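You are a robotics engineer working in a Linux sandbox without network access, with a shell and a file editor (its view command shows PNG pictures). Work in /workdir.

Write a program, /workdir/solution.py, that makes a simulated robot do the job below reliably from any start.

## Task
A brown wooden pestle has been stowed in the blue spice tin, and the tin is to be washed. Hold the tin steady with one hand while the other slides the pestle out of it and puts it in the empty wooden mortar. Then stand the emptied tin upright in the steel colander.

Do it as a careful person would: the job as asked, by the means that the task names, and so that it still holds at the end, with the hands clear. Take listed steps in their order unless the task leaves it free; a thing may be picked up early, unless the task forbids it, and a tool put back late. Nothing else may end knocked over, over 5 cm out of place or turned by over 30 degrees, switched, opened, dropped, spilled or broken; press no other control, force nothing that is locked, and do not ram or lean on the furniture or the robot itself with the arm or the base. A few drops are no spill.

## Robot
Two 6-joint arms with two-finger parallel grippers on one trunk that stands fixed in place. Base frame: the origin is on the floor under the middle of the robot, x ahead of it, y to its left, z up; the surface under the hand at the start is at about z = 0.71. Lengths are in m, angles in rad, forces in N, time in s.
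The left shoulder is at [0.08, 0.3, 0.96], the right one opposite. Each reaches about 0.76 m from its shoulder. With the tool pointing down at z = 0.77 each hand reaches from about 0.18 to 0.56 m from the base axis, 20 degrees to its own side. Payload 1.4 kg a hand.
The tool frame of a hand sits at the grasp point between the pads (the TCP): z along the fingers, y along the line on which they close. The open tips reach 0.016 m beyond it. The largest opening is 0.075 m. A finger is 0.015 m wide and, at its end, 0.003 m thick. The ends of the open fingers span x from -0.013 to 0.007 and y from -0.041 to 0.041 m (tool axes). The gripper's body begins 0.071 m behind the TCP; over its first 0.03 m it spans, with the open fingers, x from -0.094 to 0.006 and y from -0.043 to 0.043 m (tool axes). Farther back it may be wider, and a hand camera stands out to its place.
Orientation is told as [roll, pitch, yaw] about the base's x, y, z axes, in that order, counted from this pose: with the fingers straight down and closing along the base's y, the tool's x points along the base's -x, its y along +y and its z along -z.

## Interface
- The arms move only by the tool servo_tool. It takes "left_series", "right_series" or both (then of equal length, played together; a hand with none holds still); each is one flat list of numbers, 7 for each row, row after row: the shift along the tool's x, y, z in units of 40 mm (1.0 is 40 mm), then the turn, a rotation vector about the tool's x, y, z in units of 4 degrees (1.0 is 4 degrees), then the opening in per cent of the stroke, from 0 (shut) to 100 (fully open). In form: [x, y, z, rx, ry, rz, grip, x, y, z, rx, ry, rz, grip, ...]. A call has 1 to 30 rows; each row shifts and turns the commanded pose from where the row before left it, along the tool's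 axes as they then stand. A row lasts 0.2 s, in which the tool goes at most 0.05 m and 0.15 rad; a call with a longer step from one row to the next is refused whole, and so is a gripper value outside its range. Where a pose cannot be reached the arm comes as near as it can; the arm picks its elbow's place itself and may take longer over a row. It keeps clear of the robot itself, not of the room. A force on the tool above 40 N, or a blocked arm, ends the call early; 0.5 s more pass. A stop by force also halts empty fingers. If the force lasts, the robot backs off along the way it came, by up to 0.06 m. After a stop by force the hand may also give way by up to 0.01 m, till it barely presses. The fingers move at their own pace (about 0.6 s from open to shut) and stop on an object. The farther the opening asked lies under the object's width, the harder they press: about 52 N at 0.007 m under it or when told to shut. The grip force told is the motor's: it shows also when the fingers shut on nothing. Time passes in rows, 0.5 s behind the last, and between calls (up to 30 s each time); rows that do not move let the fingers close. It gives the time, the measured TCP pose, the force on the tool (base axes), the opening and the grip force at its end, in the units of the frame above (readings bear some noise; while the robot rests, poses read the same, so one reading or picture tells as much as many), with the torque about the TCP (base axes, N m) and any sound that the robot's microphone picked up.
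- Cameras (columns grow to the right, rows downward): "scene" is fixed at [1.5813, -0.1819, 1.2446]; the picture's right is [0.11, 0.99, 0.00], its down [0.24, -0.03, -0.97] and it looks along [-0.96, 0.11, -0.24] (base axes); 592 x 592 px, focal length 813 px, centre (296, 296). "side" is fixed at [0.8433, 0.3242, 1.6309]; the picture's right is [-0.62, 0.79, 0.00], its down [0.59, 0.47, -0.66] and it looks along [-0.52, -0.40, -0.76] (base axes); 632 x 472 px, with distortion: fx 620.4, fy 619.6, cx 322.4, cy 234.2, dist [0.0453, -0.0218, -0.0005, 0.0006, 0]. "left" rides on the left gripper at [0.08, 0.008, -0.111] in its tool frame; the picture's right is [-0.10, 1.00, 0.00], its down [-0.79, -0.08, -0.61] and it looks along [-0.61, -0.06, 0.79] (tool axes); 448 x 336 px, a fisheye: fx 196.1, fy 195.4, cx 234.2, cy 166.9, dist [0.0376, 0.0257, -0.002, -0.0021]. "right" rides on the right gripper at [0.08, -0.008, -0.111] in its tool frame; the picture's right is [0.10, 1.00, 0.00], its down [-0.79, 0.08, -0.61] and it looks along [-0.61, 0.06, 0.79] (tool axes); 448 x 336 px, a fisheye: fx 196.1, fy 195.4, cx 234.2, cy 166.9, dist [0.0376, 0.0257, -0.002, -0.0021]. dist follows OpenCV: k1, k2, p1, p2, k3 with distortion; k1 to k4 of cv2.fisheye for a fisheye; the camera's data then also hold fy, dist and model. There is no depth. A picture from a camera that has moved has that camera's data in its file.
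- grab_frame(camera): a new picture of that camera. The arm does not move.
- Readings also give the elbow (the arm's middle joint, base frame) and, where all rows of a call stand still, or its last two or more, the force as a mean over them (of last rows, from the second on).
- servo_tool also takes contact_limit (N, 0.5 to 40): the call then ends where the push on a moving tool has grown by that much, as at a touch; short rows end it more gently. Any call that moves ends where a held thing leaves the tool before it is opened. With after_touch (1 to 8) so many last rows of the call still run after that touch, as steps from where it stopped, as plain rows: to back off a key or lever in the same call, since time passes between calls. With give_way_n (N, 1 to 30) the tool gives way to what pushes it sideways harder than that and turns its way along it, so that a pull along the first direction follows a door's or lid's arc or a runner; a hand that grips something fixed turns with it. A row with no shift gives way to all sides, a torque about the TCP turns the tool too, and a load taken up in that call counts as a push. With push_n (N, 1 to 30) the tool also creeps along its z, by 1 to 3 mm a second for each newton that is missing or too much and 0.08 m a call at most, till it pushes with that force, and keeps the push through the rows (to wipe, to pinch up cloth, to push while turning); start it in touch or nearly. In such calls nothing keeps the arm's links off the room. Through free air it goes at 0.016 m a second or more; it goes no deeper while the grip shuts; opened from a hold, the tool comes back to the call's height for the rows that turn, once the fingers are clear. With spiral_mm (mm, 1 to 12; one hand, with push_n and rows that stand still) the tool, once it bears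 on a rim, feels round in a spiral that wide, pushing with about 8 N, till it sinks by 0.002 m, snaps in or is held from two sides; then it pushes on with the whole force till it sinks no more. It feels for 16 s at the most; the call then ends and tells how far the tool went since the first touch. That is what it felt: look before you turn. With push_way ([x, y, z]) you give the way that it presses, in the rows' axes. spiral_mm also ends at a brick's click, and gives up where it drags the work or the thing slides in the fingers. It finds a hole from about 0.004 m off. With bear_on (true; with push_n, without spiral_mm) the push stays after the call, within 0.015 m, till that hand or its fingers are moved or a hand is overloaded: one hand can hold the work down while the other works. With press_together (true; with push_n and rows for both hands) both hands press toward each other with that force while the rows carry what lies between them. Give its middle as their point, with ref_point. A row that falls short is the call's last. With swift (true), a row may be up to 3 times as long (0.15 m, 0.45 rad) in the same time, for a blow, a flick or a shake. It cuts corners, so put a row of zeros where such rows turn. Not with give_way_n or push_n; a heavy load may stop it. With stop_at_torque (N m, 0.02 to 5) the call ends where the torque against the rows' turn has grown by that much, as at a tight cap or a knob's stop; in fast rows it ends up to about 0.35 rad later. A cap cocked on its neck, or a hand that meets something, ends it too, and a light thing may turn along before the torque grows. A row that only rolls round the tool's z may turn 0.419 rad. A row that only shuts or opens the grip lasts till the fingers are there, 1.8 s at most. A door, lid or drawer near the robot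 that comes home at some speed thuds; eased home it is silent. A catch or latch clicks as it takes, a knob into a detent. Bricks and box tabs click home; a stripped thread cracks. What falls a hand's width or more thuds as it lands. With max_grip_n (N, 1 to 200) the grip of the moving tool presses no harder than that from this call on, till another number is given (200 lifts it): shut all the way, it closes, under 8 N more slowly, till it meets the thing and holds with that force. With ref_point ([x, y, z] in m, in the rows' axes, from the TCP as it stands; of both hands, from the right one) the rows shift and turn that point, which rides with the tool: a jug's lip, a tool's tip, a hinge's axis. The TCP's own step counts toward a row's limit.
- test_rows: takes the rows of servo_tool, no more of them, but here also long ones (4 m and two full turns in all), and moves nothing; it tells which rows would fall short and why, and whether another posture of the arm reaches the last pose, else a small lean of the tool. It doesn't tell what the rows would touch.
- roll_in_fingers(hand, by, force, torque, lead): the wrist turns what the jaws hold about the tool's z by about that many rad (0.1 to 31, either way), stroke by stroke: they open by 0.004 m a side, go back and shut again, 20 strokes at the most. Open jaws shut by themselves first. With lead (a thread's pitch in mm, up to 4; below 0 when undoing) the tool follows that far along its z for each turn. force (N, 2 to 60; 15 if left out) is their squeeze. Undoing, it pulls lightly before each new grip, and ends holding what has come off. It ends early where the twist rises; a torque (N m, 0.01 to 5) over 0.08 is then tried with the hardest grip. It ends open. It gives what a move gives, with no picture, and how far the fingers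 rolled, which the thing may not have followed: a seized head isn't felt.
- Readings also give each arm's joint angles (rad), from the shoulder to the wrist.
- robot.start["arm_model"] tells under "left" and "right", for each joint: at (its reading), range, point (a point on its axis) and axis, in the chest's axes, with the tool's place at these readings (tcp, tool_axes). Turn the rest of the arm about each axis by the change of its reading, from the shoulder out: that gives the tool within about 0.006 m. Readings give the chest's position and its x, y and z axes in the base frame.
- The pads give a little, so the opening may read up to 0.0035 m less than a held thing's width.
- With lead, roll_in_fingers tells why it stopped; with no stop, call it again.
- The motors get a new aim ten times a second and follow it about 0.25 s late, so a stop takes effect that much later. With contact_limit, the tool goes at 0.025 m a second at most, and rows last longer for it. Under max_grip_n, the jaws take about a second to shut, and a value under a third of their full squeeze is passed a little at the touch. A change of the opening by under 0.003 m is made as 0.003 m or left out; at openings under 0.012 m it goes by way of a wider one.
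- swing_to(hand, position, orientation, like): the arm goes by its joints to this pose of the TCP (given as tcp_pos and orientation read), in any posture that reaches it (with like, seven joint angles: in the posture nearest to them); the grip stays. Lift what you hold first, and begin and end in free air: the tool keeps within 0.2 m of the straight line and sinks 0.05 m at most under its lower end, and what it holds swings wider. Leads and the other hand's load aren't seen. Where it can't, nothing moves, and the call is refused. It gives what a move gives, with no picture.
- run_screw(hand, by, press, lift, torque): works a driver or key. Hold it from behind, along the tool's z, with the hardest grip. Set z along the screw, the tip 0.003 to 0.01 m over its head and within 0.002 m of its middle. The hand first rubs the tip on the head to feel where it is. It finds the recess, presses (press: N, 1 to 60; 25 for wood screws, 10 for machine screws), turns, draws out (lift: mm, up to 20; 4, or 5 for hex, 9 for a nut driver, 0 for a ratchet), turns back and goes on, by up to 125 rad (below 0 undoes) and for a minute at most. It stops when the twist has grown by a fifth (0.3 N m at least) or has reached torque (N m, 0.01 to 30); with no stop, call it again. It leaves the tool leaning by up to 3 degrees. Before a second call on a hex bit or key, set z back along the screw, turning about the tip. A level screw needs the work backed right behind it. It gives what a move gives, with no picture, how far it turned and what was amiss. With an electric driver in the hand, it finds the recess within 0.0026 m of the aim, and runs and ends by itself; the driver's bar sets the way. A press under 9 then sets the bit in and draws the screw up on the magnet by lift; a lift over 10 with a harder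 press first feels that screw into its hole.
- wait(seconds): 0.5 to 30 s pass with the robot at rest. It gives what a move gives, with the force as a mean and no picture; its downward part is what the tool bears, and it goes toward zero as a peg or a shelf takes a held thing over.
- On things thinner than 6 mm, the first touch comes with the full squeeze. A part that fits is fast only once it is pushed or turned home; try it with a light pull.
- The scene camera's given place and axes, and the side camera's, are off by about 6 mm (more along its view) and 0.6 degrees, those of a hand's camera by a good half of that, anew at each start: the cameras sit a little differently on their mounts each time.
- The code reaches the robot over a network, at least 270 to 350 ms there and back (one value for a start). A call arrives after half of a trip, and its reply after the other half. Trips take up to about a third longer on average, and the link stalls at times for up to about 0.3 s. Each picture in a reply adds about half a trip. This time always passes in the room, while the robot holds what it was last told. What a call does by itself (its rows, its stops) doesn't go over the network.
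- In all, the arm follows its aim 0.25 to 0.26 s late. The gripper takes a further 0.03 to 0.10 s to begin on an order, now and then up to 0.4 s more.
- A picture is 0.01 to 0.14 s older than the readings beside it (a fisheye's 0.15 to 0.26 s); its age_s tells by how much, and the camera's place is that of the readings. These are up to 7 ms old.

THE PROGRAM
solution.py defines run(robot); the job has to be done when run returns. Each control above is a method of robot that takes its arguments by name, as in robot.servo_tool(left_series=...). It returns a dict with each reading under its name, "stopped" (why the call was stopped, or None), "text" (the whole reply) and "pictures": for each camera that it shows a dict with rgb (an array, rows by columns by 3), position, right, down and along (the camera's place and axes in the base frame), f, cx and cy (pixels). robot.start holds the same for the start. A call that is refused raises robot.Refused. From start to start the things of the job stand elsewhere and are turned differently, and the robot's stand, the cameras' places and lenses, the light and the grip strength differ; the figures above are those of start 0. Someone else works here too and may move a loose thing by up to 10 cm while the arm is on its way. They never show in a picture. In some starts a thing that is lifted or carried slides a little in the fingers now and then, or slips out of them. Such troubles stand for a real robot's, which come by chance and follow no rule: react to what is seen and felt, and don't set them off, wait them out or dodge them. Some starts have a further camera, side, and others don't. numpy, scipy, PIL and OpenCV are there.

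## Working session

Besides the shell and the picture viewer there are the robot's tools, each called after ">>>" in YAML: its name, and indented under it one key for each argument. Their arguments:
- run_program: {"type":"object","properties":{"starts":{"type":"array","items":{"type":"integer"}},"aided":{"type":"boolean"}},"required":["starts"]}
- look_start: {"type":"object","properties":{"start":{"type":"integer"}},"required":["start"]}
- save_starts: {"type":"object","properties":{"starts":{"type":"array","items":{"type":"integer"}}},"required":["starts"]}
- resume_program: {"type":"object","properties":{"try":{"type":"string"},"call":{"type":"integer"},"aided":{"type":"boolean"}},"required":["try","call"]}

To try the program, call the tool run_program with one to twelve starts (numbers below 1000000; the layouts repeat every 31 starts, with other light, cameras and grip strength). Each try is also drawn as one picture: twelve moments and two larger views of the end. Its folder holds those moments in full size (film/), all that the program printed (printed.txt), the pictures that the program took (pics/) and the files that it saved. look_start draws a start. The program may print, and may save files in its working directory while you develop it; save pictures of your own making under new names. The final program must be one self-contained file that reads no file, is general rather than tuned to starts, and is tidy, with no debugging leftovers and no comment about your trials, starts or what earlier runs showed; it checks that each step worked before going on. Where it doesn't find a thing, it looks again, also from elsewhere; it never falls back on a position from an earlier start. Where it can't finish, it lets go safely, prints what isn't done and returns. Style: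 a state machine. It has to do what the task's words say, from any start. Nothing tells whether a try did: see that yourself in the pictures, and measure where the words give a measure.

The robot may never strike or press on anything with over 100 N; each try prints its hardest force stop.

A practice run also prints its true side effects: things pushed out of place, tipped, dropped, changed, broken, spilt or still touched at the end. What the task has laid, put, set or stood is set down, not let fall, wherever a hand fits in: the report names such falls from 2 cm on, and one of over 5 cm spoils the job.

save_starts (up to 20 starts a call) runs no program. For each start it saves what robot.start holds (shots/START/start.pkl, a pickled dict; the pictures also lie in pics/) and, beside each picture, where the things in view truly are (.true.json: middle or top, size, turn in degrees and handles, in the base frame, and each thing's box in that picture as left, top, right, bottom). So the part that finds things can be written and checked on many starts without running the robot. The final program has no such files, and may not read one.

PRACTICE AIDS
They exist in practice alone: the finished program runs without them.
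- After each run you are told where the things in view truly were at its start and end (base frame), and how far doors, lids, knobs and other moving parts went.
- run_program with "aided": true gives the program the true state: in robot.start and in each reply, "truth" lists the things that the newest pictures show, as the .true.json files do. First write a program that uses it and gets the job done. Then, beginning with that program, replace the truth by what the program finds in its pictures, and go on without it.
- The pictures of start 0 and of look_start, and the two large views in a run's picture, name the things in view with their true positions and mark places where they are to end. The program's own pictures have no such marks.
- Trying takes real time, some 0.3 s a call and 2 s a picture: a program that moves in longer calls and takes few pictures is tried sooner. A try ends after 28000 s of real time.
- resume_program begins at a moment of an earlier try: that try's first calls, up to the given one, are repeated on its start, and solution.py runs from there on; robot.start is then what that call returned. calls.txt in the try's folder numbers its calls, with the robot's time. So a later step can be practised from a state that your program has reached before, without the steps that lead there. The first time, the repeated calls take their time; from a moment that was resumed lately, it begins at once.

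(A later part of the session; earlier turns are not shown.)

```bash
cd /workdir; cat src/f_plan.py; cat dev/spy.py dev/hook.py dev/rp2.py dev/tr.py
```

```text
# ---------------------------------------------------------------- planning

def risk(*rooms):
    """Grows quickly as any of these clearances (m) shrinks."""
    return np.exp(-np.array(rooms) / 0.012).sum()


def crowding(these, those):
    """The risk that one hand meets the fingers or the wrist of the other."""
    wrist = these[:, 3] > 0.03
    return risk(apart(these[wrist], those)) + 2 * risk(2 * apart(these[~wrist], those))


def reaches(hand, poses, angles=None, margin=1.0):
    for pose in poses:
        angles = hand.solve(pose, angles, margin)
        if angles is None:
            return False
    return True


def cheapest(choices):
    return min(choices, key=lambda choice: choice.cost, default=None)


class Grip:
    """A way to take a thing: at a height along it, the fingers heading, pitched and rolled round it so (degrees).
    The hand comes down by `perch` a little way off, then goes in along its fingers."""
    STANDOFF = 0.05

    def __init__(self, hand, thing, height, azimuth, pitch, perch, cost=0.0, roll=0):
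        self.hand, self.thing, self.height, self.azimuth, self.pitch = hand, thing, height, azimuth, pitch
        self.perch, self.cost, self.roll = perch, cost, roll
        self.angles = self.balls = None

    def pose(self, back=0.0, rise=0.0):
        R = turn(np.radians(self.roll) * self.thing.pose.axis) @ pointing(self.azimuth, self.pitch)
        return Pose(self.thing.pose.out([0, 0, self.height]) - (back + 0.004) * R[:, 2] + rise * UP, R)

    @property
    def tool(self):
        """The hand's pose in the thing's axes."""
        return self.thing.pose.inverse().then(self.pose())

    def check(self, scene):
        """Whether the hand reaches it and has room on its way in."""
        hand, thing = self.hand, self.thing
        self.angles = hand.solve(self.pose())
        if self.angles is None or not reaches(hand, [self.pose(self.STANDOFF, rise) for rise in (0.0, self.perch)], self.angles):
            return False
        shape = hand_balls(thing.opening)
        self.balls = np.vstack([hand.chain.balls(self.angles), *(placed(shape, self.pose(back)) for back in (0.0, self.STANDOFF))])
        above = [placed(shape, self.pose(self.STANDOFF, rise)) for rise in np.arange(0.02, max(0.06, self.perch) + 0.01, 0.02)]
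        nested = [each for each in (scene.tin, scene.pestle) if each is thing or scene.pestle.base is scene.tin]
        room = scene.room(np.vstack([self.balls, *above]), ignoring=nested)
        if thing.gap(placed(shape[shape[:, 2] < -0.07], self.pose())) < -0.003:
            return False
        self.cost += risk(room) + hand.chain.cramp(self.angles) + 0.5 * sum(self.like(other) for other in hand.failed)
        return room > 0.002

    def like(self, other):
        return self.thing is other.thing and abs(self.azimuth - other.azimuth) < 12 and abs(self.pitch - other.pitch) < 8


class Place:
    """A way to set a thing down from `rise` above: its foot at a spot of a vessel (or of the table),
    its axes as R and the hand heading along an azimuth."""

    def __init__(self, thing, vessel, foot, R, azimuth, rise, cost=0.0):
        self.thing, self.vessel, self.foot, self.R, self.azimuth, self.rise, self.cost = thing, vessel, foot, R, azimuth, rise, cost

    def pose(self, rise=0.0, tool=None):
        """The pose of the hand that carries the thing, or of one that would sit at `tool` on it."""
        tool = tool or self.thing.local.inverse()
        foot = self.foot + (self.vessel.pose.p if self.vessel else 0.0)
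        spin = turn(UP * np.radians(self.azimuth + 90 - heading(tool.R[:, 1])))
        return Pose(foot + rise * UP, self.R @ spin).then(tool)

    def check(self, scene, hand, tool=None):
        """Whether the hand can come down to it, press a little farther and back off again."""
        pose = self.pose(0.0, tool)
        angles = hand.solve(pose)
        around = [pose.shifted(shift) for shift in (self.rise * UP, -0.015 * UP, 0.03 * (UP - pose.axis))]
        if angles is None or not reaches(hand, around, angles):
            return False
        balls = hand.balls(angles)
        if self.vessel is None:
            balls = np.vstack([balls, placed(self.thing.balls(), Pose(self.foot + 0.03 * UP, self.R))])
        rooms = scene.room(balls, ignoring=[self.thing]), apart(balls, scene.other(hand).balls()) - 0.02
        self.cost += risk(*rooms) + hand.chain.cramp(angles)
        return min(rooms) > 0.003


def draw_way(pestle, tin, tool, lean):
    """The poses of a hand, sitting at `tool` on the pestle, that slide it out of the tin. As less and less
    of it is inside, its top may lean toward the hand, by `lean` degrees in the end."""
    start, poses = pestle.pose, []
    back = np.cross(UP, start.R @ tool.R[:, 1])
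    upright = turn(np.cross(start.axis, UP)) @ start.R
    for part in np.linspace(0.2, 1, 9):
        foot = tin.pose.out([0, 0, part * (tin.height + 0.035)])
        inside = max(1e-3, tin.height - (foot[2] - tin.pose.p[2]))
        tilt = min(np.radians(lean) * part, np.arctan(0.009 / inside))
        poses.append(Pose(foot - back * inside * np.tan(tilt) / 2, turn(tilt * np.cross(UP, back)) @ upright).then(tool))
    return poses


def raised(hand, pose, rise):
    """Joint angles that far over the pose; where that is out of reach, with the hand more in line with the arm."""
    above, outward = pose.shifted(rise * UP), hand.outward(pose.p)
    for ease in (0.0, 0.25, 0.5, 0.75, 1.0):
        angles = hand.solve(above.toward(Pose(above.p - 0.08 * level(outward), pointing(outward, 15)), ease), margin=0.5)
        if angles is not None:
            return angles
    return None


class Planner:
    """Chooses grips, places and ways that are in reach and keep clear of everything."""

    def __init__(self, scene):
        self.scene = scene
        self.left, self.right = scene.hands
        self.mortar, self.colander, self.tin, self.pestle = scene.things

    # ---- grips

    def holds(self, hand):
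        """Ways to hold the standing tin from the side, low enough to leave the pestle free."""
        grips = [Grip(hand, self.tin, height, hand.side * azimuth, 14, 0.13)
                 for azimuth in range(-70, 41, 5) for height in (0.09, 0.1, 0.115, 0.13)]
        return [grip for grip in grips if grip.check(self.scene)]

    def draw(self, tool, angles, margin):
        """The straightest way out of the tin that the right hand, sitting at `tool` on the pestle, can reach."""
        ways = (draw_way(self.pestle, self.tin, tool, lean) for lean in (0, 10, 20, 30))
        return next((way for way in ways if reaches(self.right, way[::-4], angles, margin)), None)

    def pulls(self):
        """Ways to take the pestle's top from which it can be drawn out."""
        grips = [Grip(self.right, self.pestle, self.pestle.height - below, azimuth, pitch, 0.04, 20 * (0.032 - below))
                 for azimuth in range(0, 101, 10) for pitch in (25, 30, 35, 40, 45) for below in (0.032, 0.026, 0.02)]
        return [grip for grip in grips if grip.check(self.scene) and self.draw(grip.tool, grip.angles, 1.0)]

    def hold(self):
        """The left hand's hold on the tin that leaves the most room to both hands, or None."""
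        pulls, holds = self.pulls(), self.holds(self.left)
        for hold in holds:
            near = hold.balls[np.linalg.norm(hold.balls[:, :3] - hold.pose().p, axis=1) < 0.3]
            hold.cost += min((pull.cost + crowding(near, pull.balls) for pull in pulls), default=np.inf)
        return cheapest(holds)

    def pull(self):
        """The best grip on the pestle beside the hand that holds the tin, or None."""
        holder, pulls = self.left.balls(), self.pulls()
        for pull in pulls:
            pull.cost += crowding(holder, pull.balls)
        return cheapest(pull for pull in pulls if pull.cost < 3.0)

    def carry(self):
        """The best grip on the standing tin that is high and steep enough for the colander, or None."""
        hand, outward, found = self.left, self.left.outward(self.tin.pose.p), []
        if self.tin.pose.tilt > 20:
            return None
        for pitch, height in ((55, 0.108), (50, 0.112), (45, 0.12), (40, 0.128), (35, 0.133), (30, 0.14)):
            grips = [Grip(hand, self.tin, height, azimuth, pitch, 0.02, 20 * (height - 0.105) + 0.001 * abs(azimuth - outward))
                     for azimuth in range(-70, 41, 10)]
            grip = cheapest(grip for grip in grips if grip.check(self.scene) and reaches(hand, [grip.pose(0.0, 0.035)], grip.angles))
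            place = grip and self.in_colander(grip.tool)
            if place:
                grip.cost += place.cost
                found.append(grip)
        return cheapest(found)

    def pick(self, thing, hands, heights, *uses):
        """The best grip from above on a thing that lies or leans, or None. It has to serve one of the uses, which give
        the place for a grip. What has rolled out among the other things on the table is left alone."""
        x, y, _ = thing.middle
        if not 0.35 < x < 0.75 or not self.mortar.pose.p[1] - 0.1 < y < self.colander.pose.p[1] + 0.2:
            return None
        grips = [Grip(hand, thing, height, heading(thing.pose.axis) + turned, pitch, 0.04, 0.05 * rank + 0.005 * abs(roll), roll)
                 for hand in hands for rank, height in enumerate(heights) for turned in (0, 180)
                 for pitch in range(30, 136, 15) for roll in (0, -15, 15, -30, 30)]
        grips = [grip for grip in grips if grip.check(self.scene) and reaches(grip.hand, [grip.pose(0.0, 0.035)], grip.angles)]
        for use in uses:
            for grip in sorted(grips, key=lambda grip: grip.cost)[:40]:
                place = use(grip)
                if place and place.cost < 1.5:
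                    return grip
        return None

    def pick_pestle(self):
        return self.pick(self.pestle, [self.right], (0.185, 0.16, 0.135), lambda grip: self.in_mortar(grip.tool))

    def pick_tin(self):
        """A grip with which the tin can be stood elsewhere or, failing that, laid the other way round."""
        if self.tin.standing:
            return cheapest(self.holds(self.left) + self.holds(self.right))
        return self.pick(self.tin, self.scene.hands, (0.1, 0.12, 0.08, 0.135, 0.05),
                         lambda grip: self.stood(self.spots()[:3], grip.hand, grip.tool),
                         lambda grip: self.laid(self.tin, grip.hand, grip.tool))

    # ---- places

    def in_mortar(self, tool=None):
        """The best way to lean the pestle in the mortar, its top not toward the things beyond, or None."""
        floor = (self.mortar.floor + 0.004) * UP
        places = [Place(self.pestle, self.mortar, floor - 0.023 * level(azimuth + side), leaning(azimuth + side, 38),
                        azimuth, 0.115, 0.001 * abs(side - 180))
                  for azimuth in range(-40, 91, 10) for side in range(90, 271, 30) if level(azimuth + side)[0] < 0.1]
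        return cheapest(place for place in places if place.check(self.scene, self.right, tool))

    def in_colander(self, tool=None):
        """The best way to stand the tin in the colander, or None."""
        outward = self.left.outward(self.colander.pose.p)
        places = [Place(self.tin, self.colander, self.colander.floor * UP, np.eye(3), azimuth, 0.125, 0.001 * abs(azimuth - outward))
                  for azimuth in range(-60, 61, 10)]
        return cheapest(place for place in places if place.check(self.scene, self.left, tool))

    def spots(self):
        """Spots on the table between the mortar and the colander."""
        mortar, colander = self.mortar.pose.p, self.colander.pose.p
        front = max(0.46, min(mortar[0], colander[0]) - 0.04)
        return [np.array([x, colander[1] - aside, TABLE]) for x in (front, front + 0.05) for aside in (0.21, 0.25, 0.29)]

    def stood(self, spots, hand, tool=None):
        """The best way to stand the tin on one of the spots, or None."""
        places = [Place(self.tin, None, spot, np.eye(3), azimuth, 0.04) for spot in spots for azimuth in range(-135, 136, 15)]
        return cheapest(place for place in places if place.check(self.scene, hand, tool))

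    def laid(self, thing, hand, tool=None):
        """The best way to lay a thing on the table, with its top toward the robot if that can be, or None."""
        places = [Place(thing, None, spot + thing.radius * UP - 0.07 * level(top), leaning(top, 87), top + roll, 0.04, 3 + 3 * level(top)[0])
                  for spot in self.spots()[1:3] for top in range(0, 360, 20) for roll in (0, -30, 30, -90, 90)]
        return cheapest(place for place in places if place.check(self.scene, hand, tool))

    def handy_place(self):
        """The place on the table for the carried tin from which the rest of the job goes most easily, or None."""
        tin, now, places = self.tin, (self.tin.pose, self.tin.base), []
        for spot in self.spots():
            place = self.stood([spot], tin.holder)
            if place:
                tin.put(Pose(spot))
                grips = [self.carry()] + ([self.hold()] if self.pestle.base is tin else [])
                tin.put(*now)
                place.cost += sum(grip.cost if grip else np.inf for grip in grips)
                places.append(place)
        return cheapest(place for place in places if place.cost < np.inf)

    # ---- ways

    def leg(self, hand, first, last):
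        """Joint angles that turn evenly from one posture to another, in smaller steps where there is less room.
        Also gives the cost of that way and its least room."""
        other = self.scene.other(hand).balls()
        load = hand.holds if hand.holds and hand.holds.carried else None
        coarse = [hand.chain.forward(angles)[0] for angles in np.linspace(first, last, 5)]
        length = 4 * max(span(a, b) for a, b in zip(coarse, coarse[1:])) + 1e-4
        path, cost, least, done = [], 0.0, 1.0, 0.0
        while done < length:
            angles = first + (last - first) * done / length
            balls = hand.balls(angles)
            if load:
                balls = np.vstack([balls, placed(load.balls(), hand.true(hand.chain.forward(angles)[0]).then(load.local))])
            room = min(self.scene.room(balls), apart(balls, other))
            step = min(np.clip(0.5 * room, 0.01, 0.02 if load else 0.03), length - done + 1e-6)
            path.append(angles)
            cost, least, done = cost + step * (1 + 40 * risk(0.8 * room)), min(least, room), done + step
        return [*path, last], cost, least

    def way_back(self, hand):
        """The way of an open hand off the thing between its fingers: along them, unless that is tighter than upward."""
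        ways = []
        for rank, shift in enumerate((-0.055 * hand.pose.axis, 0.04 * (UP - hand.pose.axis), 0.06 * UP)):
            angles = hand.solve(hand.pose.shifted(shift), hand.angles, 0.2)
            if angles is not None:
                path, cost, _ = self.leg(hand, hand.angles, angles)
                ways.append((cost * 2 ** rank, path[1:]))
        if not ways:
            raise Trouble(f"the {hand.name} hand cannot back off")
        return min(ways, key=lambda way: way[0])[1]

    def route(self, hand, goal):
        """Joint angles on the way to the goal that keeps best clear of everything."""
        stops = [hand.angles, hand.solve(goal, margin=0.3), hand.solve(hand.park)]
        if stops[1] is None:
            raise Trouble(f"the {hand.name} hand cannot reach {np.round(goal.p, 2)}")
        for pose in (hand.pose, goal):
            shifts = ([0, 0.08 * hand.side, 0], -0.05 * pose.axis, 0.06 * UP - 0.05 * level(hand.outward(pose.p)))
            stops += [raised(hand, pose, rise) for rise in (0.04, 0.13)] + [hand.solve(pose.shifted(s), margin=0.3) for s in shifts]
        stops = [angles for angles in stops if angles is not None]
        legs, costs = {}, np.zeros((len(stops), len(stops)))
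        for i, j in combinations(range(len(stops)), 2):
            path, costs[i, j], least = self.leg(hand, stops[i], stops[j])
            legs[i, j], legs[j, i] = (path, least), (path[::-1], least)
        onward = dijkstra(costs, directed=False, indices=1, return_predecessors=True)[1]
        allowed = min(0.008, *(self.leg(hand, end, end)[2] for end in stops[:2])) - 0.006
        way, at = [], 0
        while at != 1:
            path, least = legs[at, onward[at]]
            if least < allowed:
                raise Trouble(f"the {hand.name} hand has no free way to {np.round(goal.p, 2)}")
            way, at = way + path[1:], onward[at]
        return way

import pickle
LOG=[]
class Spy:
    def __init__(s,r): s.r=r; s.start=r.start; s.Refused=r.Refused; s.truth=r.start.get('truth'); LOG.append(('start',{},r.start))
    def __getattr__(s,n):
        f=getattr(s.r,n)
        def g(**k):
            r=f(**k); LOG.append((n,k,r)); s.truth=r.get('truth',s.truth); return r
        return g
    def true(s,n):
        for t in s.truth or []:
            if n in t['name'] and 'lid' not in t['name']: return t['centre'],t['tilt']
def mm(v): return np.round(np.asarray(v)*1000,1)
def dg(R): return np.round(np.degrees(turn_of(R)),1)
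def run_exp(robot):
    robot=Spy(robot)
    try: exp(robot)
    finally: pickle.dump(LOG,open('log.pkl','wb'))

import time,traceback,builtins
TRACE=open('trace.txt','w')
def print(*a,**k):
    builtins.print(*a,file=TRACE,flush=True)
    if not str(a[0]).startswith((' ','STATE')): builtins.print('#%d'%(len(LOG)-1),*a)
NAMES={'tin':'anise tin','pestle':'wooden pestle','mortar':'wooden mortar','colander':'colander'}
SPY=[None]; SNAP=[]
def _truth(t):
    for x in SPY[0].truth or []:
        if x['name']==NAMES[t.name]: return x
_refine=Scene.refine
def refine(self,views):
    SNAP.append(dict(n=len(LOG),cams=list(views),things={t.name:(t.pose and (t.pose.p,t.pose.R),t.stirred,t.base and t.base.name) for t in self.things},
        bodies={n:(v.body.p,v.body.R,v.body.spread,v.mount.p,v.mount.R) for n,v in views.items()},balls=np.vstack([h.balls() for h in self.hands])))
    _refine(self,views); out=[]
    SNAP[-1]['after']=dict(things={t.name:t.pose and (t.pose.p,t.pose.R) for t in self.things},bodies={n:(v.body.p,v.body.R) for n,v in views.items()})
    for t in self.things:
        if not t.pose: continue
        x=_truth(t); c=t.pose.out([0,0,t.height/2])
        s='%s %.2f'%(t.name[:3],t.seen)
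        if x: s+=' e%s'%(np.round(1000*(c-x['centre'])).astype(int).tolist())+(' t%.0f/%d'%(t.pose.tilt,x['tilt']) if t.name in('tin','pestle') else '')
        else: s+=' %s t%.0f'%(np.round(1000*c).astype(int).tolist(),t.pose.tilt)
        if t.carried: s+=' ih%s'%np.round(1000*t.local.into(np.zeros(3))).astype(int).tolist()
        out.append(s)
    print('  #%d look'%(len(LOG)-1),' | '.join(out),*['%s%s%s'%(h.name[0],np.round(1000*h.error.p).astype(int).tolist(),dg(h.error.R).tolist()) for h in self.hands if h.name in views])
Scene.refine=refine
_follow=Hand.follow
def follow(self,path,**o):
    st=_follow(self,path,**o); G=self.true(self.chain.forward(path[-1])[0]); r=LOG[-1][2]
    print('  #%d %s n%d at'%(len(LOG)-1,self.name[0],len(path)),np.round(self.pose.p,3),'miss',mm(G.into(self.pose.p)),dg(G.R.T@self.pose.R),'F',r[self.name+'_wrist_force'],'w',self.width,st or '')
    return st
Hand.follow=follow
_take=Job.take
def take(self,g,*a,**k):
    print(' take',g.thing.name,g.hand.name,'h',round(g.height,3),'az',g.azimuth,'pitch',g.pitch,'cost %.2f'%g.cost); _take(self,g,*a,**k); print(' took',g.hand.width,LOG[-4][2].get(g.hand.name+'_grasp_force'))
Job.take=take
_sd=Job.set_down
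def sd(self,p):
    print(' place',p.thing.name,np.round(p.foot,3),'az',p.azimuth,'lean',round(heading(p.R[:,2])),'cost %.2f'%p.cost); _sd(self,p)
Job.set_down=sd
for _n in [n for n in vars(Job) if n in('survey','hold_tin','grip_pestle','draw_pestle','place_pestle','regrip_tin','take_tin','place_tin','bring_tin','recover','finish','fetch_pestle','give_up','look_elsewhere','raise_tin')]:
    def _w(n,f):
        def g(self):
            print('STATE',n,'#%d'%(len(LOG)-1),'cpu %.0f'%time.process_time()); return f(self)
        g.__name__=n; setattr(Job,n,g)
    _w(_n,getattr(Job,_n))
def run(robot):
    robot=Spy(robot); SPY[0]=robot
    try: Job(robot).work()
    except Exception: print(traceback.format_exc()[-700:])
    finally: pickle.dump(LOG,open('log.pkl','wb')); pickle.dump(SNAP,open('snap.pkl','wb'))
import sys
from replay import *
N={'tin':'anise tin','pestle':'wooden pestle','mortar':'wooden mortar','colander':'colander'}
run,n,name=sys.argv[1],int(sys.argv[2]),sys.argv[3]; ims=[]
_fit=fit
def fit_(S):
    global LAST
    _fit(S); LAST=S
import lib; lib.fit=fit_
_r=Scene.refine
def refine(self,views):
    R=self.robot; t=getattr(self,name); before=t.middle; _r(self,views)
    if R.i==n:
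        c=truth(R.L,R.i,N[name])['centre']
        print(np.round(1000*(before-c)),np.round(1000*(t.middle-c)),round(t.seen,2),[(round(s.support),s.count) for s in LAST if s.shape is t],[(np.round(1000*h.error.p),np.round(np.degrees(turn_of(h.error.R)),1)) for h in self.hands if h.name in views])
        ims.append(np.hstack([cv2.resize(draw(v,LAST,2),None,fx=k,fy=k,interpolation=cv2.INTER_AREA) for v in views.values() for k in [250/v.rgb.shape[0]]]))
Scene.refine=refine
R=Replay(run); R.stop=n
if not any(k.get('camera')=='side' for n_,k,r in R.L): R.start=dict(R.start,pictures={k:v for k,v in R.start['pictures'].items() if k!='side'})
try: Job(R).work()
except End: pass
cv2.imwrite('m1.png',np.vstack(ims[:2]))
from replay import *
for run in sys.argv[1:]:
    L=pickle.load(open(glob.glob('/workdir/runs/%s/log.pkl'%run)[0],'rb')); last={}
    print('==',run)
    for i,(n,k,r) in enumerate(L):
        for t in r.get('truth') or []:
            if t['name'] in('colander','wooden mortar','tin lid') or 'jar' in t['name'] and 'lid' not in t['name'] or 'fish' in t['name']:
                c=np.array(t['centre'])
                if t['name'] in last and np.linalg.norm(c-last[t['name']])>0.0025: print(i,n,'t',r.get('clock'),t['name'],last[t['name']],'->',c,'L',r['left_tcp_pos'],'R',r['right_tcp_pos'])
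                if t['name'] not in last or np.linalg.norm(c-last[t['name']])>0.0025: last[t['name']]=c
```

```bash
cd /workdir; grep -n -A22 "STATE place_pestle" runs/016_start104/trace.txt | cut -c1-260 | head -60; echo; sed -n '/STATE fetch_pestle/,$p' runs/016_start104/trace.txt | cut -c1-260 | head -50
```

```text
36:STATE place_pestle #59 cpu 16
37- place pestle [0.015 0.018 0.031] az 20 lean -130 cost 0.05
38-  #60 r n29 at [ 0.507 -0.34   1.011] miss [ 8.4 -0.8  9.2] [-1.6 -0.4  3.3] F [0.1, -2.0, 0.1] w 0.0415 
39-  #63 look mor 0.64 e[-5, 1, 0] | col 0.65 e[-1, -2, -2] | tin 0.44 e[-4, -2, 0] t0/0 | pes 0.54 e[1, 1, 0] t44/46 ih[-3, -15, 214] r[-2, -4, -1][3.5, 1.3, -0.4]
40-  #64 r n5 at [ 0.5   -0.343  1.017] miss [-0.1  2.8  2.6] [-0.   0.1 -0.6] F [4.2, -1.6, -2.5] w 0.0415 
41-  #67 look mor 0.63 e[-5, 1, 0] | col 0.65 e[-1, -2, -2] | tin 0.42 e[-4, -2, 0] t0/0 | pes 0.55 e[0, 0, -1] t39/40 ih[-2, -13, 215] r[-2, -7, -2][4.4, 1.9, 0.4]
42-  #68 r n6 at [ 0.501 -0.348  0.96 ] miss [ 2.  -2.5  1. ] [0.  0.5 0.8] F [-0.9, -1.4, 0.3] w 0.0415 
43-  #71 look mor 0.59 e[-4, 2, 0] | col 0.66 e[-1, -2, -2] | tin 0.38 e[-4, -2, 0] t0/0 | pes 0.46 e[-1, 2, -3] t38/39 ih[-2, -13, 215] r[-1, -5, -3][4.8, 2.5, 0.9]
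44-  #72 r n4 at [ 0.501 -0.346  0.921] miss [ 0.  -1.3  0.3] [0.2 0.1 0.2] F [-1.0, -0.7, 0.1] w 0.0415 
45-  #75 look mor 0.59 e[-4, 2, 0] | col 0.66 e[-1, -2, -2] | tin 0.36 e[-3, -1, 0] t0/0 | pes 0.38 e[-2, 4, -3] t36/40 ih[-1, -13, 215] r[2, -1, -2][3.4, 3.3, 1.7]
46-  #76 r n8 at [ 0.504 -0.343  0.895] miss [-3.8  1.6  2.8] [-0.6 -0.4 -0.4] F [0.6, 1.1, 0.6] w 0.0415 
47-  #78 r n5 at [ 0.483 -0.359  0.944] miss [-7.3  0.8  0.9] [-0.2 -0.8 -0.9] F [2.6, -0.6, -2.0] w 0.0745 
48-  #79 r n17 at [ 0.3   -0.322  1.052] miss [-0.2 -1.6 -1.7] [-0.3 -0.3 -0.3] F [1.4, -0.3, -1.0] w 0.0745 
49-STATE survey #79 cpu 19
50-  #83 look mor 0.65 e[-4, 3, 0] | col 0.56 e[-1, -1, -2] | tin 0.50 e[-3, -1, 0] t0/0 | pes 0.13 e[6, 12, 24] t31/50 l[-1, -2, -9][-0.3, 1.8, -0.1] r[6, 4, -4][-0.2, 1.2, -2.4]
51-  #83 look mor 0.65 e[-4, 3, 0] | col 0.56 e[-1, -1, -2] | tin 0.49 e[-3, -1, 0] t0/0 | pes 0.13 e[6, 12, 24] t31/50 l[-1, -2, -9][-0.3, 1.8, -0.2] r[6, 4, -4][-0.2, 1.2, -2.5]
52-  #83 look mor 0.66 e[-4, 3, 0] | col 0.56 e[-1, -1, -2] | tin 0.50 e[-3, -1, 0] t0/0 | pes 0.18 e[1, 4, 26] t30/50 l[-1, -1, -9][-0.3, 1.8, -0.2] r[5, 5, -3][-0.3, 1.3, -2.5]
53-  #83 look mor 0.65 e[-4, 3, 0] | col 0.56 e[-1, -1, -2] | tin 0.49 e[-3, -1, 0] t0/0 | pes 0.47 e[-206, -384, -84] t88/50 l[-1, -1, -9][-0.3, 1.8, -0.2] r[6, 4, -4][-0.2, 1.2, -2.4]
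54-STATE fetch_pestle #83 cpu 33
55-  #85 l n6 at [ 0.486 -0.052  0.811] miss [1.4 0.  0.6] [0.2 0.4 0.1] F [3.8, -2.9, -2.8] w 0.075 
56-  #86 l n29 at [0.299 0.319 1.053] miss [-1.3 -1.5 -3.1] [-0.7 -1.1 -0.4] F [2.0, -1.5, 0.1] w 0.075 
57-fetch_pestle: the right hand cannot get at the pestle
58-STATE recover #86 cpu 34

STATE fetch_pestle #83 cpu 33
  #85 l n6 at [ 0.486 -0.052  0.811] miss [1.4 0.  0.6] [0.2 0.4 0.1] F [3.8, -2.9, -2.8] w 0.075 
  #86 l n29 at [0.299 0.319 1.053] miss [-1.3 -1.5 -3.1] [-0.7 -1.1 -0.4] F [2.0, -1.5, 0.1] w 0.075 
fetch_pestle: the right hand cannot get at the pestle
STATE recover #86 cpu 34
STATE survey #86 cpu 34
  #90 look mor 0.68 e[-4, 3, 0] | col 0.79 e[-1, -2, -2] | tin 0.44 e[-2, -1, 0] t0/0 | pes 0.34 e[-206, -384, -83] t92/50 l[5, -3, -7][-1.6, 0.4, -1.0] r[6, 4, -3][-0.0, 1.0, -2.4]
  #90 look mor 0.68 e[-4, 3, 0] | col 0.79 e[0, -2, -2] | tin 0.44 e[-2, -1, 0] t0/0 | pes 0.37 e[-206, -384, -83] t92/50 l[5, -3, -7][-1.6, 0.4, -1.0] r[6, 4, -3][-0.0, 1.0, -2.4]
STATE fetch_pestle #90 cpu 35
fetch_pestle: the right hand cannot get at the pestle
STATE recover #90 cpu 35
STATE survey #90 cpu 35
  #94 look mor 0.68 e[-4, 3, 0] | col 0.79 e[0, -2, -2] | tin 0.44 e[-2, -1, 0] t0/0 | pes 0.32 e[-206, -384, -83] t88/50 l[5, -3, -7][-1.6, 0.4, -1.0] r[6, 4, -3][-0.0, 0.9, -2.4]
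  #94 look mor 0.68 e[-4, 3, 0] | col 0.78 e[0, -2, -2] | tin 0.44 e[-2, -1, 0] t0/0 | pes 0.31 e[-206, -384, -84] t88/50 l[5, -3, -7][-1.6, 0.4, -1.0] r[6, 4, -3][-0.0, 0.9, -2.4]
  #94 look mor 0.69 e[-4, 3, 0] | col 0.78 e[0, -2, -2] | tin 0.46 e[-2, -2, 0] t0/0 | pes 0.54 e[-3, 6, -1] t51/50 l[5, -3, -7][-1.6, 0.3, -1.1] r[6, 4, -4][0.0, 0.9, -2.5]
  #94 look mor 0.68 e[-4, 3, 0] | col 0.79 e[-1, -2, -2] | tin 0.44 e[-2, -1, 0] t0/0 | pes 0.30 e[-206, -384, -84] t88/50 l[5, -3, -7][-1.6, 0.4, -1.0] r[6, 4, -3][-0.0, 0.9, -2.4]
STATE take_tin #94 cpu 49
 take tin left h 0.108 az -60 pitch 55 cost 0.19
  #96 l n20 at [ 0.518 -0.001  0.876] miss [ 5.5 -5.1  4.2] [ 0.6  0.4 -0.4] F [-10.2, 5.4, -1.9] w 0.075 
  #99 look mor 0.54 e[-4, 3, 0] | col 0.64 e[-1, -2, -2] | tin 0.40 e[-2, -1, 0] t0/0 | pes 0.50 e[-3, 6, -1] t51/50 l[-1, 4, -7][-1.0, 0.2, -0.6]
  #100 l n2 at [0.523 0.002 0.862] miss [ 1.6 -0.3 -0.9] [ 0.   0.4 -0.4] F [-5.7, 3.2, -1.6] w 0.075 
  #103 look mor 0.50 e[-4, 3, 0] | col 0.64 e[-1, -2, -2] | tin 0.40 e[-2, -1, 0] t0/0 | pes 0.51 e[-3, 6, -1] t51/50 l[-3, 2, -8][-0.9, 0.3, -0.9]
  #104 l n3 at [ 0.531 -0.011  0.844] miss [-1.1  0.4 -1.5] [ 0.  -0.1  0.3] F [1.6, -0.1, -0.5] w 0.075 
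  #107 look mor 0.55 e[-4, 3, 0] | col 0.64 e[-1, -2, -2] | tin 0.42 e[-2, -2, 0] t0/0 | pes 0.45 e[-3, 6, -1] t51/50 l[-1, 3, -8][-1.1, -0.1, -0.8]
  #108 l n3 at [ 0.536 -0.027  0.82 ] miss [ 0.2 -2.4  1.5] [ 0.1 -0.2  0.5] F [-4.3, 2.9, 0.6] w 0.075 
  #111 look mor 0.53 e[-4, 3, 0] | col 0.62 e[0, -2, -2] | tin 0.41 e[-2, -3, 0] t0/0 | pes 0.44 e[-2, 6, -1] t51/50 l[-2, 4, -7][-1.2, 0.1, -1.1]
  #115 look mor 0.53 e[-4, 3, 0] | col 0.63 e[0, -2, -2] | tin 0.42 e[-3, -2, 0] t0/0 | pes 0.44 e[-3, 6, -2] t51/50 l[-2, 5, -6][-1.2, 0.1, -0.8]
 took 0.0668 51.8
  #116 l n4 at [ 0.531 -0.022  0.844] miss [12.  -2.8  6.2] [ 0.7  1.8 -0.5] F [-0.9, 1.9, -3.4] w 0.066 
  #119 look mor 0.50 e[-4, 3, 0] | col 0.61 e[-1, -2, -2] | tin 0.51 e[-3, -2, 2] t2/1 ih[-1, 5, 122] | pes 0.46 e[-3, 6, -1] t51/50 l[-3, 6, -6][-0.5, -0.6, -0.6]
STATE place_tin #119 cpu 53
 place tin [0.    0.    0.022] az -20 lean 0 cost 0.02
  #121 l n32 at [0.447 0.178 0.984] miss [-4.6  1.8 -3.4] [ 0.3 -1.1 -0.4] F [3.7, -0.9, 1.5] w 0.066 
  #124 look mor 0.67 e[-4, 3, 0] | col 0.63 e[0, -2, -2] | tin 0.57 e[0, -2, -1] t3/3 ih[0, 0, 131] | pes 0.58 e[-3, 6, -2] t51/50 l[-2, -1, -9][-0.9, 0.2, -1.0]
  #125 l n2 at [0.448 0.171 0.984] miss [ 3.4 -1.6  3.4] [0.5 0.7 0.4] F [-4.0, 1.8, -2.1] w 0.066 
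  #128 look mor 0.67 e[-4, 4, 0] | col 0.63 e[-1, -2, -2] | tin 0.53 e[0, -2, -2] t1/1 ih[0, 0, 131] | pes 0.58 e[-3, 6, -2] t51/50 l[-2, -1, -9][-1.1, 0.1, -1.0]
  #129 l n7 at [0.449 0.173 0.926] miss [-1.7  0.3 -2.2] [-0.1  0.2 -0.3] F [0.7, 0.3, 0.9] w 0.066 
  #132 look mor 0.64 e[-4, 4, 0] | col 0.65 e[-1, -2, -2] | tin 0.57 e[0, -2, -1] t0/1 ih[-1, 1, 132] | pes 0.60 e[-3, 6, -2] t51/50 l[-2, 0, -8][-0.9, -0.1, -0.9]
  #133 l n5 at [0.451 0.175 0.881] miss [-1.1  2.3  1.8] [-0.2 -0.3 -0. ] F [-3.8, 0.6, 0.7] w 0.066 
  #136 look mor 0.65 e[-4, 4, 0] | col 0.66 e[-1, -2, -2] | tin 0.55 e[2, -2, -7] t1/0 ih[-2, 3, 138] | pes 0.64 e[-3, 6, -2] t51/50 l[-3, -1, -8][-1.0, 0.1, -1.0]
  #137 l n7 at [0.448 0.173 0.863] miss [-4.4 -0.2 -3.2] [ 0.2 -0.6  0.4] F [-1.0, 1.1, 0.9] w 0.066 stopped in row 7 (left hand): the force on the tool changed by as much as was asked; the commanded pose now lies on the row's line, as far along as the tool go
  #139 l n6 at [0.42  0.182 0.91 ] miss [-2.2 -1.2 -0.4] [-0.1 -0.3  0.2] F [3.5, -0.2, 0.3] w 0.075 
  #140 l n11 at [0.297 0.321 1.049] miss [ 3.2  0.8 -0. ] [-0.4 -0.1 -0. ] F [-1.5, -3.3, -5.2] w 0.075 
STATE survey #140 cpu 57
  #144 look mor 0.71 e[-4, 3, 0] | col 0.75 e[-1, -2, -2] | tin 0.68 e[0, -3, -8] t1/0 | pes 0.57 e[-3, 6, -1] t51/50 l[4, -3, -7][-1.7, 0.4, -0.9] r[5, 4, -5][0.1, 0.5, -2.4]
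  #144 look mor 0.70 e[-4, 3, 0] | col 0.75 e[-1, -2, -2] | tin 0.69 e[0, -3, -8] t1/0 | pes 0.57 e[-3, 6, -1] t51/50 l[4, -3, -7][-1.6, 0.4, -0.9] r[6, 4, -5][0.1, 0.6, -2.4]
STATE finish #144 cpu 58
Done: the pestle is in the mortar and the tin stands in the colander.
```

```bash
cd /workdir; sed -n '/STATE take_tin/,$p' runs/016_start107/trace.txt | cut -c1-240 | grep -v "^  #.* look mor.*t0/0 | pes.*t3" | head -120
```

```text
STATE take_tin #88 cpu 24
  #90 l n6 at [ 0.45  -0.015  0.804] miss [ 1.8 -0.2 -0.3] [-0.1  0.1 -0. ] F [4.4, -4.7, -4.1] w 0.075 
 take tin left h 0.108 az -20 pitch 55 cost 0.21
  #92 l n30 at [0.476 0.013 0.883] miss [ 1.2  0.9 -2.2] [-0.4 -0.4 -0.3] F [-6.3, 4.3, -0.4] w 0.075 
  #95 look mor 0.54 e[1, 4, 0] | col 0.56 e[1, -2, -2] | tin 0.66 e[0, 0, 0] t0/0 | pes 0.41 e[0, 2, -5] t46/50 l[3, 6, -12][3.4, 2.3, 1.7]
  #96 l n3 at [0.478 0.01  0.865] miss [-2.7 -0.6 -1.8] [0.3 0.  0.1] F [-1.6, 0.1, 1.4] w 0.075 
  #99 look mor 0.55 e[1, 4, 0] | col 0.55 e[1, -1, -2] | tin 0.65 e[0, 0, 0] t0/0 | pes 0.39 e[0, 3, -5] t46/50 l[2, 7, -12][3.4, 2.2, 2.0]
  #100 l n3 at [0.489 0.006 0.842] miss [ 1.  -1.   0.2] [0.1 0.1 0.2] F [-7.6, 6.1, 0.8] w 0.075 
  #103 look mor 0.55 e[1, 3, 0] | col 0.55 e[1, -1, -2] | tin 0.66 e[-1, -1, 0] t0/0 | pes 0.42 e[0, 3, -5] t46/50 l[2, 7, -12][3.2, 2.0, 2.1]
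  #104 l n3 at [0.506 0.    0.822] miss [-2.1 -0.4  0.3] [ 0.1 -0.5 -0.1] F [-7.4, 5.5, 0.3] w 0.075 
  #107 look mor 0.54 e[1, 3, 0] | col 0.49 e[1, -1, -2] | tin 0.68 e[-1, -1, 0] t0/0 | pes 0.41 e[0, 3, -5] t46/50 l[1, 7, -13][3.1, 2.0, 2.1]
  #111 look mor 0.53 e[2, 3, 0] | col 0.50 e[1, -1, -2] | tin 0.72 e[0, 0, 0] t0/0 | pes 0.42 e[0, 3, -5] t46/50 l[1, 7, -13][3.1, 2.0, 2.0]
 took 0.0663 54.3
  #112 l n4 at [0.501 0.003 0.851] miss [7.5 0.9 1.6] [-0.3  1.   0.3] F [-0.1, -0.5, -2.0] w 0.066 
  #115 look mor 0.59 e[2, 3, 0] | col 0.54 e[1, -1, -2] | tin 0.73 e[0, 0, 2] t1/1 ih[4, -1, 133] | pes 0.41 e[0, 3, -5] t46/50 l[2, 8, -14][3.1, 2.2, 1.8]
  #116 l n5 at [0.501 0.004 0.849] miss [ -9.2  -0.6 -15.5] [0.  0.3 0. ] F [0.3, 0.3, 0.3] w 0.066 stopped in row 1 (left hand): the force on the tool changed by as much as was asked; the commanded pose now lies on the row's line, as far a
take_tin: the tin slid in the fingers
STATE recover #117 cpu 29
  #118 l n6 at [0.473 0.013 0.895] miss [-1.1 -0.4  0.5] [ 0.2 -0.4  0.3] F [5.2, -3.4, 0.0] w 0.075 
  #119 l n20 at [0.299 0.32  1.052] miss [-0.4 -0.4 -2.3] [-0.3 -0.5 -0.6] F [3.3, -1.0, 2.6] w 0.075 
STATE survey #119 cpu 30
  #123 look mor 0.63 e[1, 3, 0] | col 0.65 e[1, -2, -2] | tin 0.54 e[0, 1, 0] t0/0 | pes 0.48 e[0, 3, -5] t47/50 l[5, -2, -13][0.5, 4.0, 0.7] r[12, 5, -10][-2.2, -5.2, 2.9]
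  #123 look mor 0.63 e[1, 3, 0] | col 0.65 e[1, -2, -2] | tin 0.54 e[0, 1, 0] t0/0 | pes 0.48 e[0, 3, -5] t47/50 l[5, -2, -13][0.5, 4.0, 0.7] r[12, 5, -10][-2.2, -5.2, 2.9]
STATE take_tin #123 cpu 31
 take tin left h 0.108 az -70 pitch 55 cost 0.24
  #125 l n17 at [0.48  0.039 0.877] miss [ 4.4 -5.1  3.3] [0.8 0.5 0.1] F [0.7, 0.7, 0.1] w 0.075 
  #128 look mor 0.42 e[2, 3, 0] | col 0.51 e[2, -1, -2] | tin 0.51 e[0, 1, 0] t0/0 | pes 0.47 e[-1, 2, -6] t47/50 l[2, 10, -12][2.9, 2.4, 0.7]
  #129 l n3 at [0.484 0.039 0.863] miss [-0.1 -1.5 -0.7] [-0.1  0.2  0.3] F [-4.7, 2.0, -0.2] w 0.075 
  #132 look mor 0.38 e[2, 3, 0] | col 0.50 e[2, -1, -2] | tin 0.51 e[0, 1, 0] t0/0 | pes 0.46 e[-1, 2, -7] t47/50 l[2, 9, -13][3.2, 2.4, 0.6]
  #133 l n3 at [0.49  0.025 0.842] miss [-0.1 -0.1  0.8] [ 0.4  0.  -0. ] F [-6.9, 3.8, -0.4] w 0.075 
  #136 look mor 0.36 e[2, 4, 0] | col 0.50 e[2, -1, -2] | tin 0.53 e[0, 1, 0] t0/0 | pes 0.41 e[-1, 2, -7] t47/50 l[3, 9, -15][3.1, 2.4, 0.7]
  #137 l n3 at [0.495 0.012 0.82 ] miss [ 1.1 -0.   0.4] [-0.1 -0.2 -0.3] F [-5.4, 3.2, 0.8] w 0.075 
  #140 look mor 0.40 e[2, 3, 0] | col 0.50 e[2, -1, -2] | tin 0.53 e[0, 1, 0] t0/0 | pes 0.57 e[-2, 1, -8] t47/50 l[3, 10, -15][3.3, 2.5, 0.8]
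  #144 look mor 0.42 e[2, 3, 0] | col 0.51 e[2, -1, -2] | tin 0.59 e[0, 0, 0] t0/0 | pes 0.51 e[-2, 1, -9] t47/50 l[3, 10, -14][3.2, 2.5, 0.9]
 took 0.066 53.9
  #145 l n4 at [0.494 0.014 0.851] miss [ 4.4 -1.3  2.7] [ 0.1  0.6 -0.2] F [-1.6, 0.9, -1.9] w 0.066 
  #148 look mor 0.44 e[2, 3, 0] | col 0.48 e[2, -1, -2] | tin 0.60 e[1, 0, 2] t1/1 ih[-2, 7, 138] | pes 0.49 e[-2, 0, -9] t47/50 l[2, 9, -14][3.4, 2.6, 2.1]
  #149 l n4 at [0.493 0.014 0.85 ] miss [ -6.7  -0.7 -12. ] [ 0.1  0.2 -0.1] F [-3.0, 2.1, -0.8] w 0.066 stopped in row 1 (left hand): the force on the tool changed by as much as was asked; the commanded pose now lies on the row's line, as 
take_tin: the tin slid in the fingers
STATE recover #150 cpu 35
  #151 l n6 at [0.485 0.039 0.895] miss [-1.4  1.5  2.9] [-0.2 -0.4 -0.1] F [5.2, -2.7, -0.3] w 0.075 
  #152 l n17 at [0.299 0.321 1.053] miss [-0.2  1.  -2.8] [-0.4 -0.7  0.2] F [0.5, -1.6, 0.8] w 0.075 
STATE survey #152 cpu 36
  #156 look mor 0.63 e[1, 3, 0] | col 0.65 e[1, -2, -2] | tin 0.55 e[0, 0, 0] t0/0 | pes 0.50 e[-1, 1, -7] t47/50 l[5, -1, -14][0.4, 3.7, 0.3] r[12, 4, -10][-2.1, -5.0, 2.9]
  #156 look mor 0.62 e[1, 3, 0] | col 0.65 e[1, -2, -2] | tin 0.55 e[0, 0, 0] t0/0 | pes 0.48 e[0, 2, -6] t47/50 l[5, -2, -13][0.4, 3.9, 0.4] r[12, 4, -10][-2.1, -5.0, 2.9]
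STATE take_tin #156 cpu 37
 take tin left h 0.108 az -70 pitch 55 cost 0.24
  #158 l n17 at [0.481 0.036 0.879] miss [ 0.8 -3.8  3.6] [ 1.   0.2 -0.5] F [2.6, -0.1, 0.1] w 0.075 
  #161 look mor 0.41 e[2, 3, 0] | col 0.49 e[2, -1, -2] | tin 0.53 e[0, 0, 0] t0/0 | pes 0.48 e[-1, 2, -6] t47/50 l[2, 10, -12][3.1, 2.3, 0.7]
  #162 l n3 at [0.484 0.041 0.863] miss [ 1.4  0.7 -2.1] [-0.2  0.5  0.2] F [-5.7, 2.6, 1.0] w 0.075 
  #165 look mor 0.38 e[2, 4, 0] | col 0.49 e[2, -1, -2] | tin 0.51 e[0, 0, 0] t0/0 | pes 0.47 e[-1, 2, -7] t47/50 l[1, 8, -13][3.2, 2.5, 0.4]
  #166 l n3 at [0.489 0.024 0.842] miss [-1.2 -0.2  1.1] [-0.1 -0.4  0.2] F [-8.5, 5.4, 0.9] w 0.075 
  #169 look mor 0.36 e[2, 4, 0] | col 0.51 e[2, -1, -2] | tin 0.55 e[0, 0, 0] t0/0 | pes 0.43 e[-1, 2, -7] t47/50 l[3, 9, -15][3.2, 2.4, 0.6]
  #170 l n3 at [0.493 0.011 0.823] miss [-1.  -0.  -1.6] [-0.  -0.3 -0.2] F [-3.0, 3.0, 0.9] w 0.075 
  #173 look mor 0.42 e[2, 3, 0] | col 0.50 e[2, -1, -2] | tin 0.57 e[0, 0, 0] t0/0 | pes 0.54 e[-2, 1, -8] t47/50 l[3, 9, -15][3.2, 2.4, 0.7]
  #177 look mor 0.41 e[2, 3, 0] | col 0.51 e[2, -1, -2] | tin 0.60 e[0, 0, 0] t0/0 | pes 0.50 e[-2, 1, -9] t47/50 l[3, 9, -15][3.2, 2.4, 0.8]
 took 0.066 54.1
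  #178 l n4 at [0.492 0.012 0.853] miss [ 6.  -2.2  3.7] [ 0.4  0.8 -0.3] F [-0.9, -0.2, -3.7] w 0.066 
  #181 look mor 0.43 e[2, 3, 0] | col 0.48 e[2, -1, -2] | tin 0.62 e[1, 1, 2] t1/1 ih[0, 0, 135] | pes 0.50 e[-2, 0, -9] t48/50 l[3, 9, -14][3.3, 2.5, 2.1]
  #182 l n6 at [0.492 0.012 0.852] miss [-10.2  -0.4 -16.2] [ 0.1  0.2 -0.1] F [-4.0, 1.8, -2.0] w 0.066 stopped in row 1 (left hand): the force on the tool changed by as much as was asked; the commanded pose now lies on the row's line, as 
take_tin: the tin slid in the fingers
STATE recover #183 cpu 41
  #184 l n6 at [0.484 0.038 0.897] miss [-1.9  1.3  2.7] [-0.5 -0.2  0.4] F [3.6, -2.3, -1.8] w 0.075 
  #185 l n17 at [0.298 0.322 1.051] miss [ 1.1  1.  -2. ] [-0.1 -0.6  0.3] F [1.6, -0.4, 2.0] w 0.075 
STATE survey #185 cpu 41
  #189 look mor 0.63 e[1, 3, 0] | col 0.65 e[1, -2, -2] | tin 0.54 e[0, 0, 0] t0/0 | pes 0.52 e[-1, 1, -7] t47/50 l[5, -1, -15][0.3, 3.7, 0.5] r[12, 3, -10][-2.0, -5.0, 2.9]
  #189 look mor 0.62 e[1, 3, 0] | col 0.66 e[1, -2, -2] | tin 0.54 e[0, 0, 0] t0/0 | pes 0.48 e[0, 2, -6] t47/50 l[6, -1, -13][0.3, 3.9, 0.6] r[12, 4, -10][-2.1, -5.0, 2.9]
STATE take_tin #189 cpu 42
 take tin left h 0.108 az -70 pitch 55 cost 0.25
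  #191 l n17 at [0.473 0.038 0.878] miss [ 3.6 -3.6  2.7] [ 1.   0.6 -0.7] F [-4.6, 2.2, 0.8] w 0.075 
  #194 look mor 0.42 e[2, 3, 0] | col 0.51 e[2, -2, -2] | tin 0.52 e[0, 0, 0] t0/0 | pes 0.49 e[-1, 2, -6] t47/50 l[3, 10, -11][3.0, 2.3, 0.7]
  #195 l n3 at [0.476 0.038 0.861] miss [ 1.  -0.9  1. ] [-0.1  0.3  0.3] F [-4.4, 2.8, 0.7] w 0.075 
  #198 look mor 0.38 e[2, 3, 0] | col 0.51 e[2, -1, -2] | tin 0.51 e[0, 0, 0] t0/0 | pes 0.49 e[-1, 2, -7] t47/50 l[2, 9, -13][3.0, 2.5, 0.7]
  #199 l n3 at [0.481 0.024 0.844] miss [-2.6 -0.  -0.3] [ 0.  -0.2  0. ] F [-4.4, 2.1, 0.7] w 0.075 
  #202 look mor 0.38 e[2, 3, 0] | col 0.51 e[2, -1, -2] | tin 0.57 e[0, 0, 0] t0/0 | pes 0.45 e[-1, 2, -7] t47/50 l[3, 9, -14][3.1, 2.3, 0.8]
  #203 l n3 at [0.486 0.013 0.821] miss [ 1.1  1.1 -0.4] [-0.2 -0.3  0. ] F [-4.1, 3.5, 1.2] w 0.075 
  #206 look mor 0.40 e[2, 4, 0] | col 0.51 e[2, -1, -2] | tin 0.51 e[0, 0, 0] t0/0 | pes 0.52 e[-2, 1, -8] t47/50 l[3, 10, -13][3.2, 2.4, 1.2]
  #210 look mor 0.41 e[2, 4, 0] | col 0.51 e[2, -1, -2] | tin 0.58 e[0, 0, 0] t0/0 | pes 0.52 e[-2, 1, -8] t47/50 l[3, 10, -13][3.1, 2.4, 1.3]
 took 0.066 53.9
  #211 l n4 at [0.485 0.015 0.851] miss [ 6.3 -1.3  3.8] [ 0.6  0.8 -0.4] F [-0.3, 1.2, -3.3] w 0.066 
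  #214 look mor 0.39 e[2, 3, 0] | col 0.49 e[2, -1, -2] | tin 0.53 e[2, 0, 1] t3/1 ih[-3, 5, 114] | pes 0.51 e[-2, 1, -9] t48/50 l[2, 10, -11][3.2, 2.2, 1.5]
STATE place_tin #214 cpu 47
 place tin [0.    0.    0.022] az -10 lean 0 cost 0.04
  #216 l n32 at [0.462 0.23  0.973] miss [ 0.   1.2 -2.3] [ 0.3 -0.2 -0.3] F [0.9, 0.0, 2.9] w 0.066 
  #219 look mor 0.56 e[2, 3, 0] | col 0.50 e[2, -2, -2] | tin 0.68 e[2, 0, -1] t1/2 ih[-1, 3, 112] | pes 0.47 e[-2, 1, -9] t48/50 l[3, 1, -16][1.2, 2.8, 0.4]
  #220 l n1 at [0.465 0.229 0.964] miss [ 4.2 -0.3  3.6] [ 0.3  0.7 -0.1] F [-1.6, -0.7, -2.5] w 0.066 
  #223 look mor 0.56 e[2, 3, 0] | col 0.51 e[2, -2, -2] | tin 0.69 e[3, 0, -1] t0/0 ih[-1, 3, 117] | pes 0.50 e[-2, 1, -9] t48/50 l[2, 1, -16][1.1, 2.9, 0.5]
  #224 l n6 at [0.47  0.229 0.913] miss [-5.5  0.1 -1.8] [-0.2 -0.6 -0.1] F [1.0, 0.0, 1.3] w 0.066 
  #227 look mor 0.55 e[2, 3, 0] | col 0.52 e[2, -2, -2] | tin 0.66 e[2, -1, -1] t1/1 ih[-1, 3, 118] | pes 0.51 e[-2, 0, -9] t48/50 l[2, 1, -16][1.1, 2.6, 0.8]
  #228 l n5 at [0.465 0.229 0.867] miss [ 0.6 -0.1  0.8] [ 0.2  0.3 -0.2] F [0.5, -0.2, 1.7] w 0.066 
  #231 look mor 0.54 e[2, 3, 0] | col 0.53 e[2, -1, -2] | tin 0.61 e[3, -1, 1] t1/0 ih[-1, 3, 120] | pes 0.51 e[-3, 0, -9] t48/50 l[2, 1, -15][1.1, 2.6, 0.7]
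  #232 l n7 at [0.467 0.229 0.854] miss [ -9.6   0.6 -10.1] [-0.3 -0.1 -0. ] F [0.3, -0.2, 0.1] w 0.066 stopped in row 6 (left hand): the force on the tool changed by as much as was asked; the commanded pose now lies on the row's line, as f
  #234 l n6 at [0.438 0.234 0.9  ] miss [-2.1  0.8  0. ] [-0.1 -0.  -0.1] F [2.4, -0.8, 0.4] w 0.075 
  #235 l n12 at [0.296 0.317 1.049] miss [ 3.7 -4.  -0.1] [-0.4  0.1 -0.2] F [0.6, -0.7, -1.7] w 0.075 
STATE survey #235 cpu 50
  #239 look mor 0.63 e[1, 3, 0] | col 0.63 e[2, -2, -2] | tin 0.69 e[2, -1, -5] t0/0 | pes 0.53 e[-1, 1, -7] t47/50 l[6, -1, -11][0.7, 4.1, 0.5] r[12, 3, -10][-1.9, -4.9, 2.7]
  #239 look mor 0.63 e[1, 3, 0] | col 0.63 e[1, -2, -2] | tin 0.71 e[2, -1, -7] t0/0 | pes 0.48 e[-1, 2, -6] t47/50 l[5, -1, -12][0.6, 4.0, 0.6] r[12, 4, -10][-1.9, -4.9, 2.7]
STATE finish #239 cpu 51
Done: the pestle is in the mortar and the tin stands in the colander.
```

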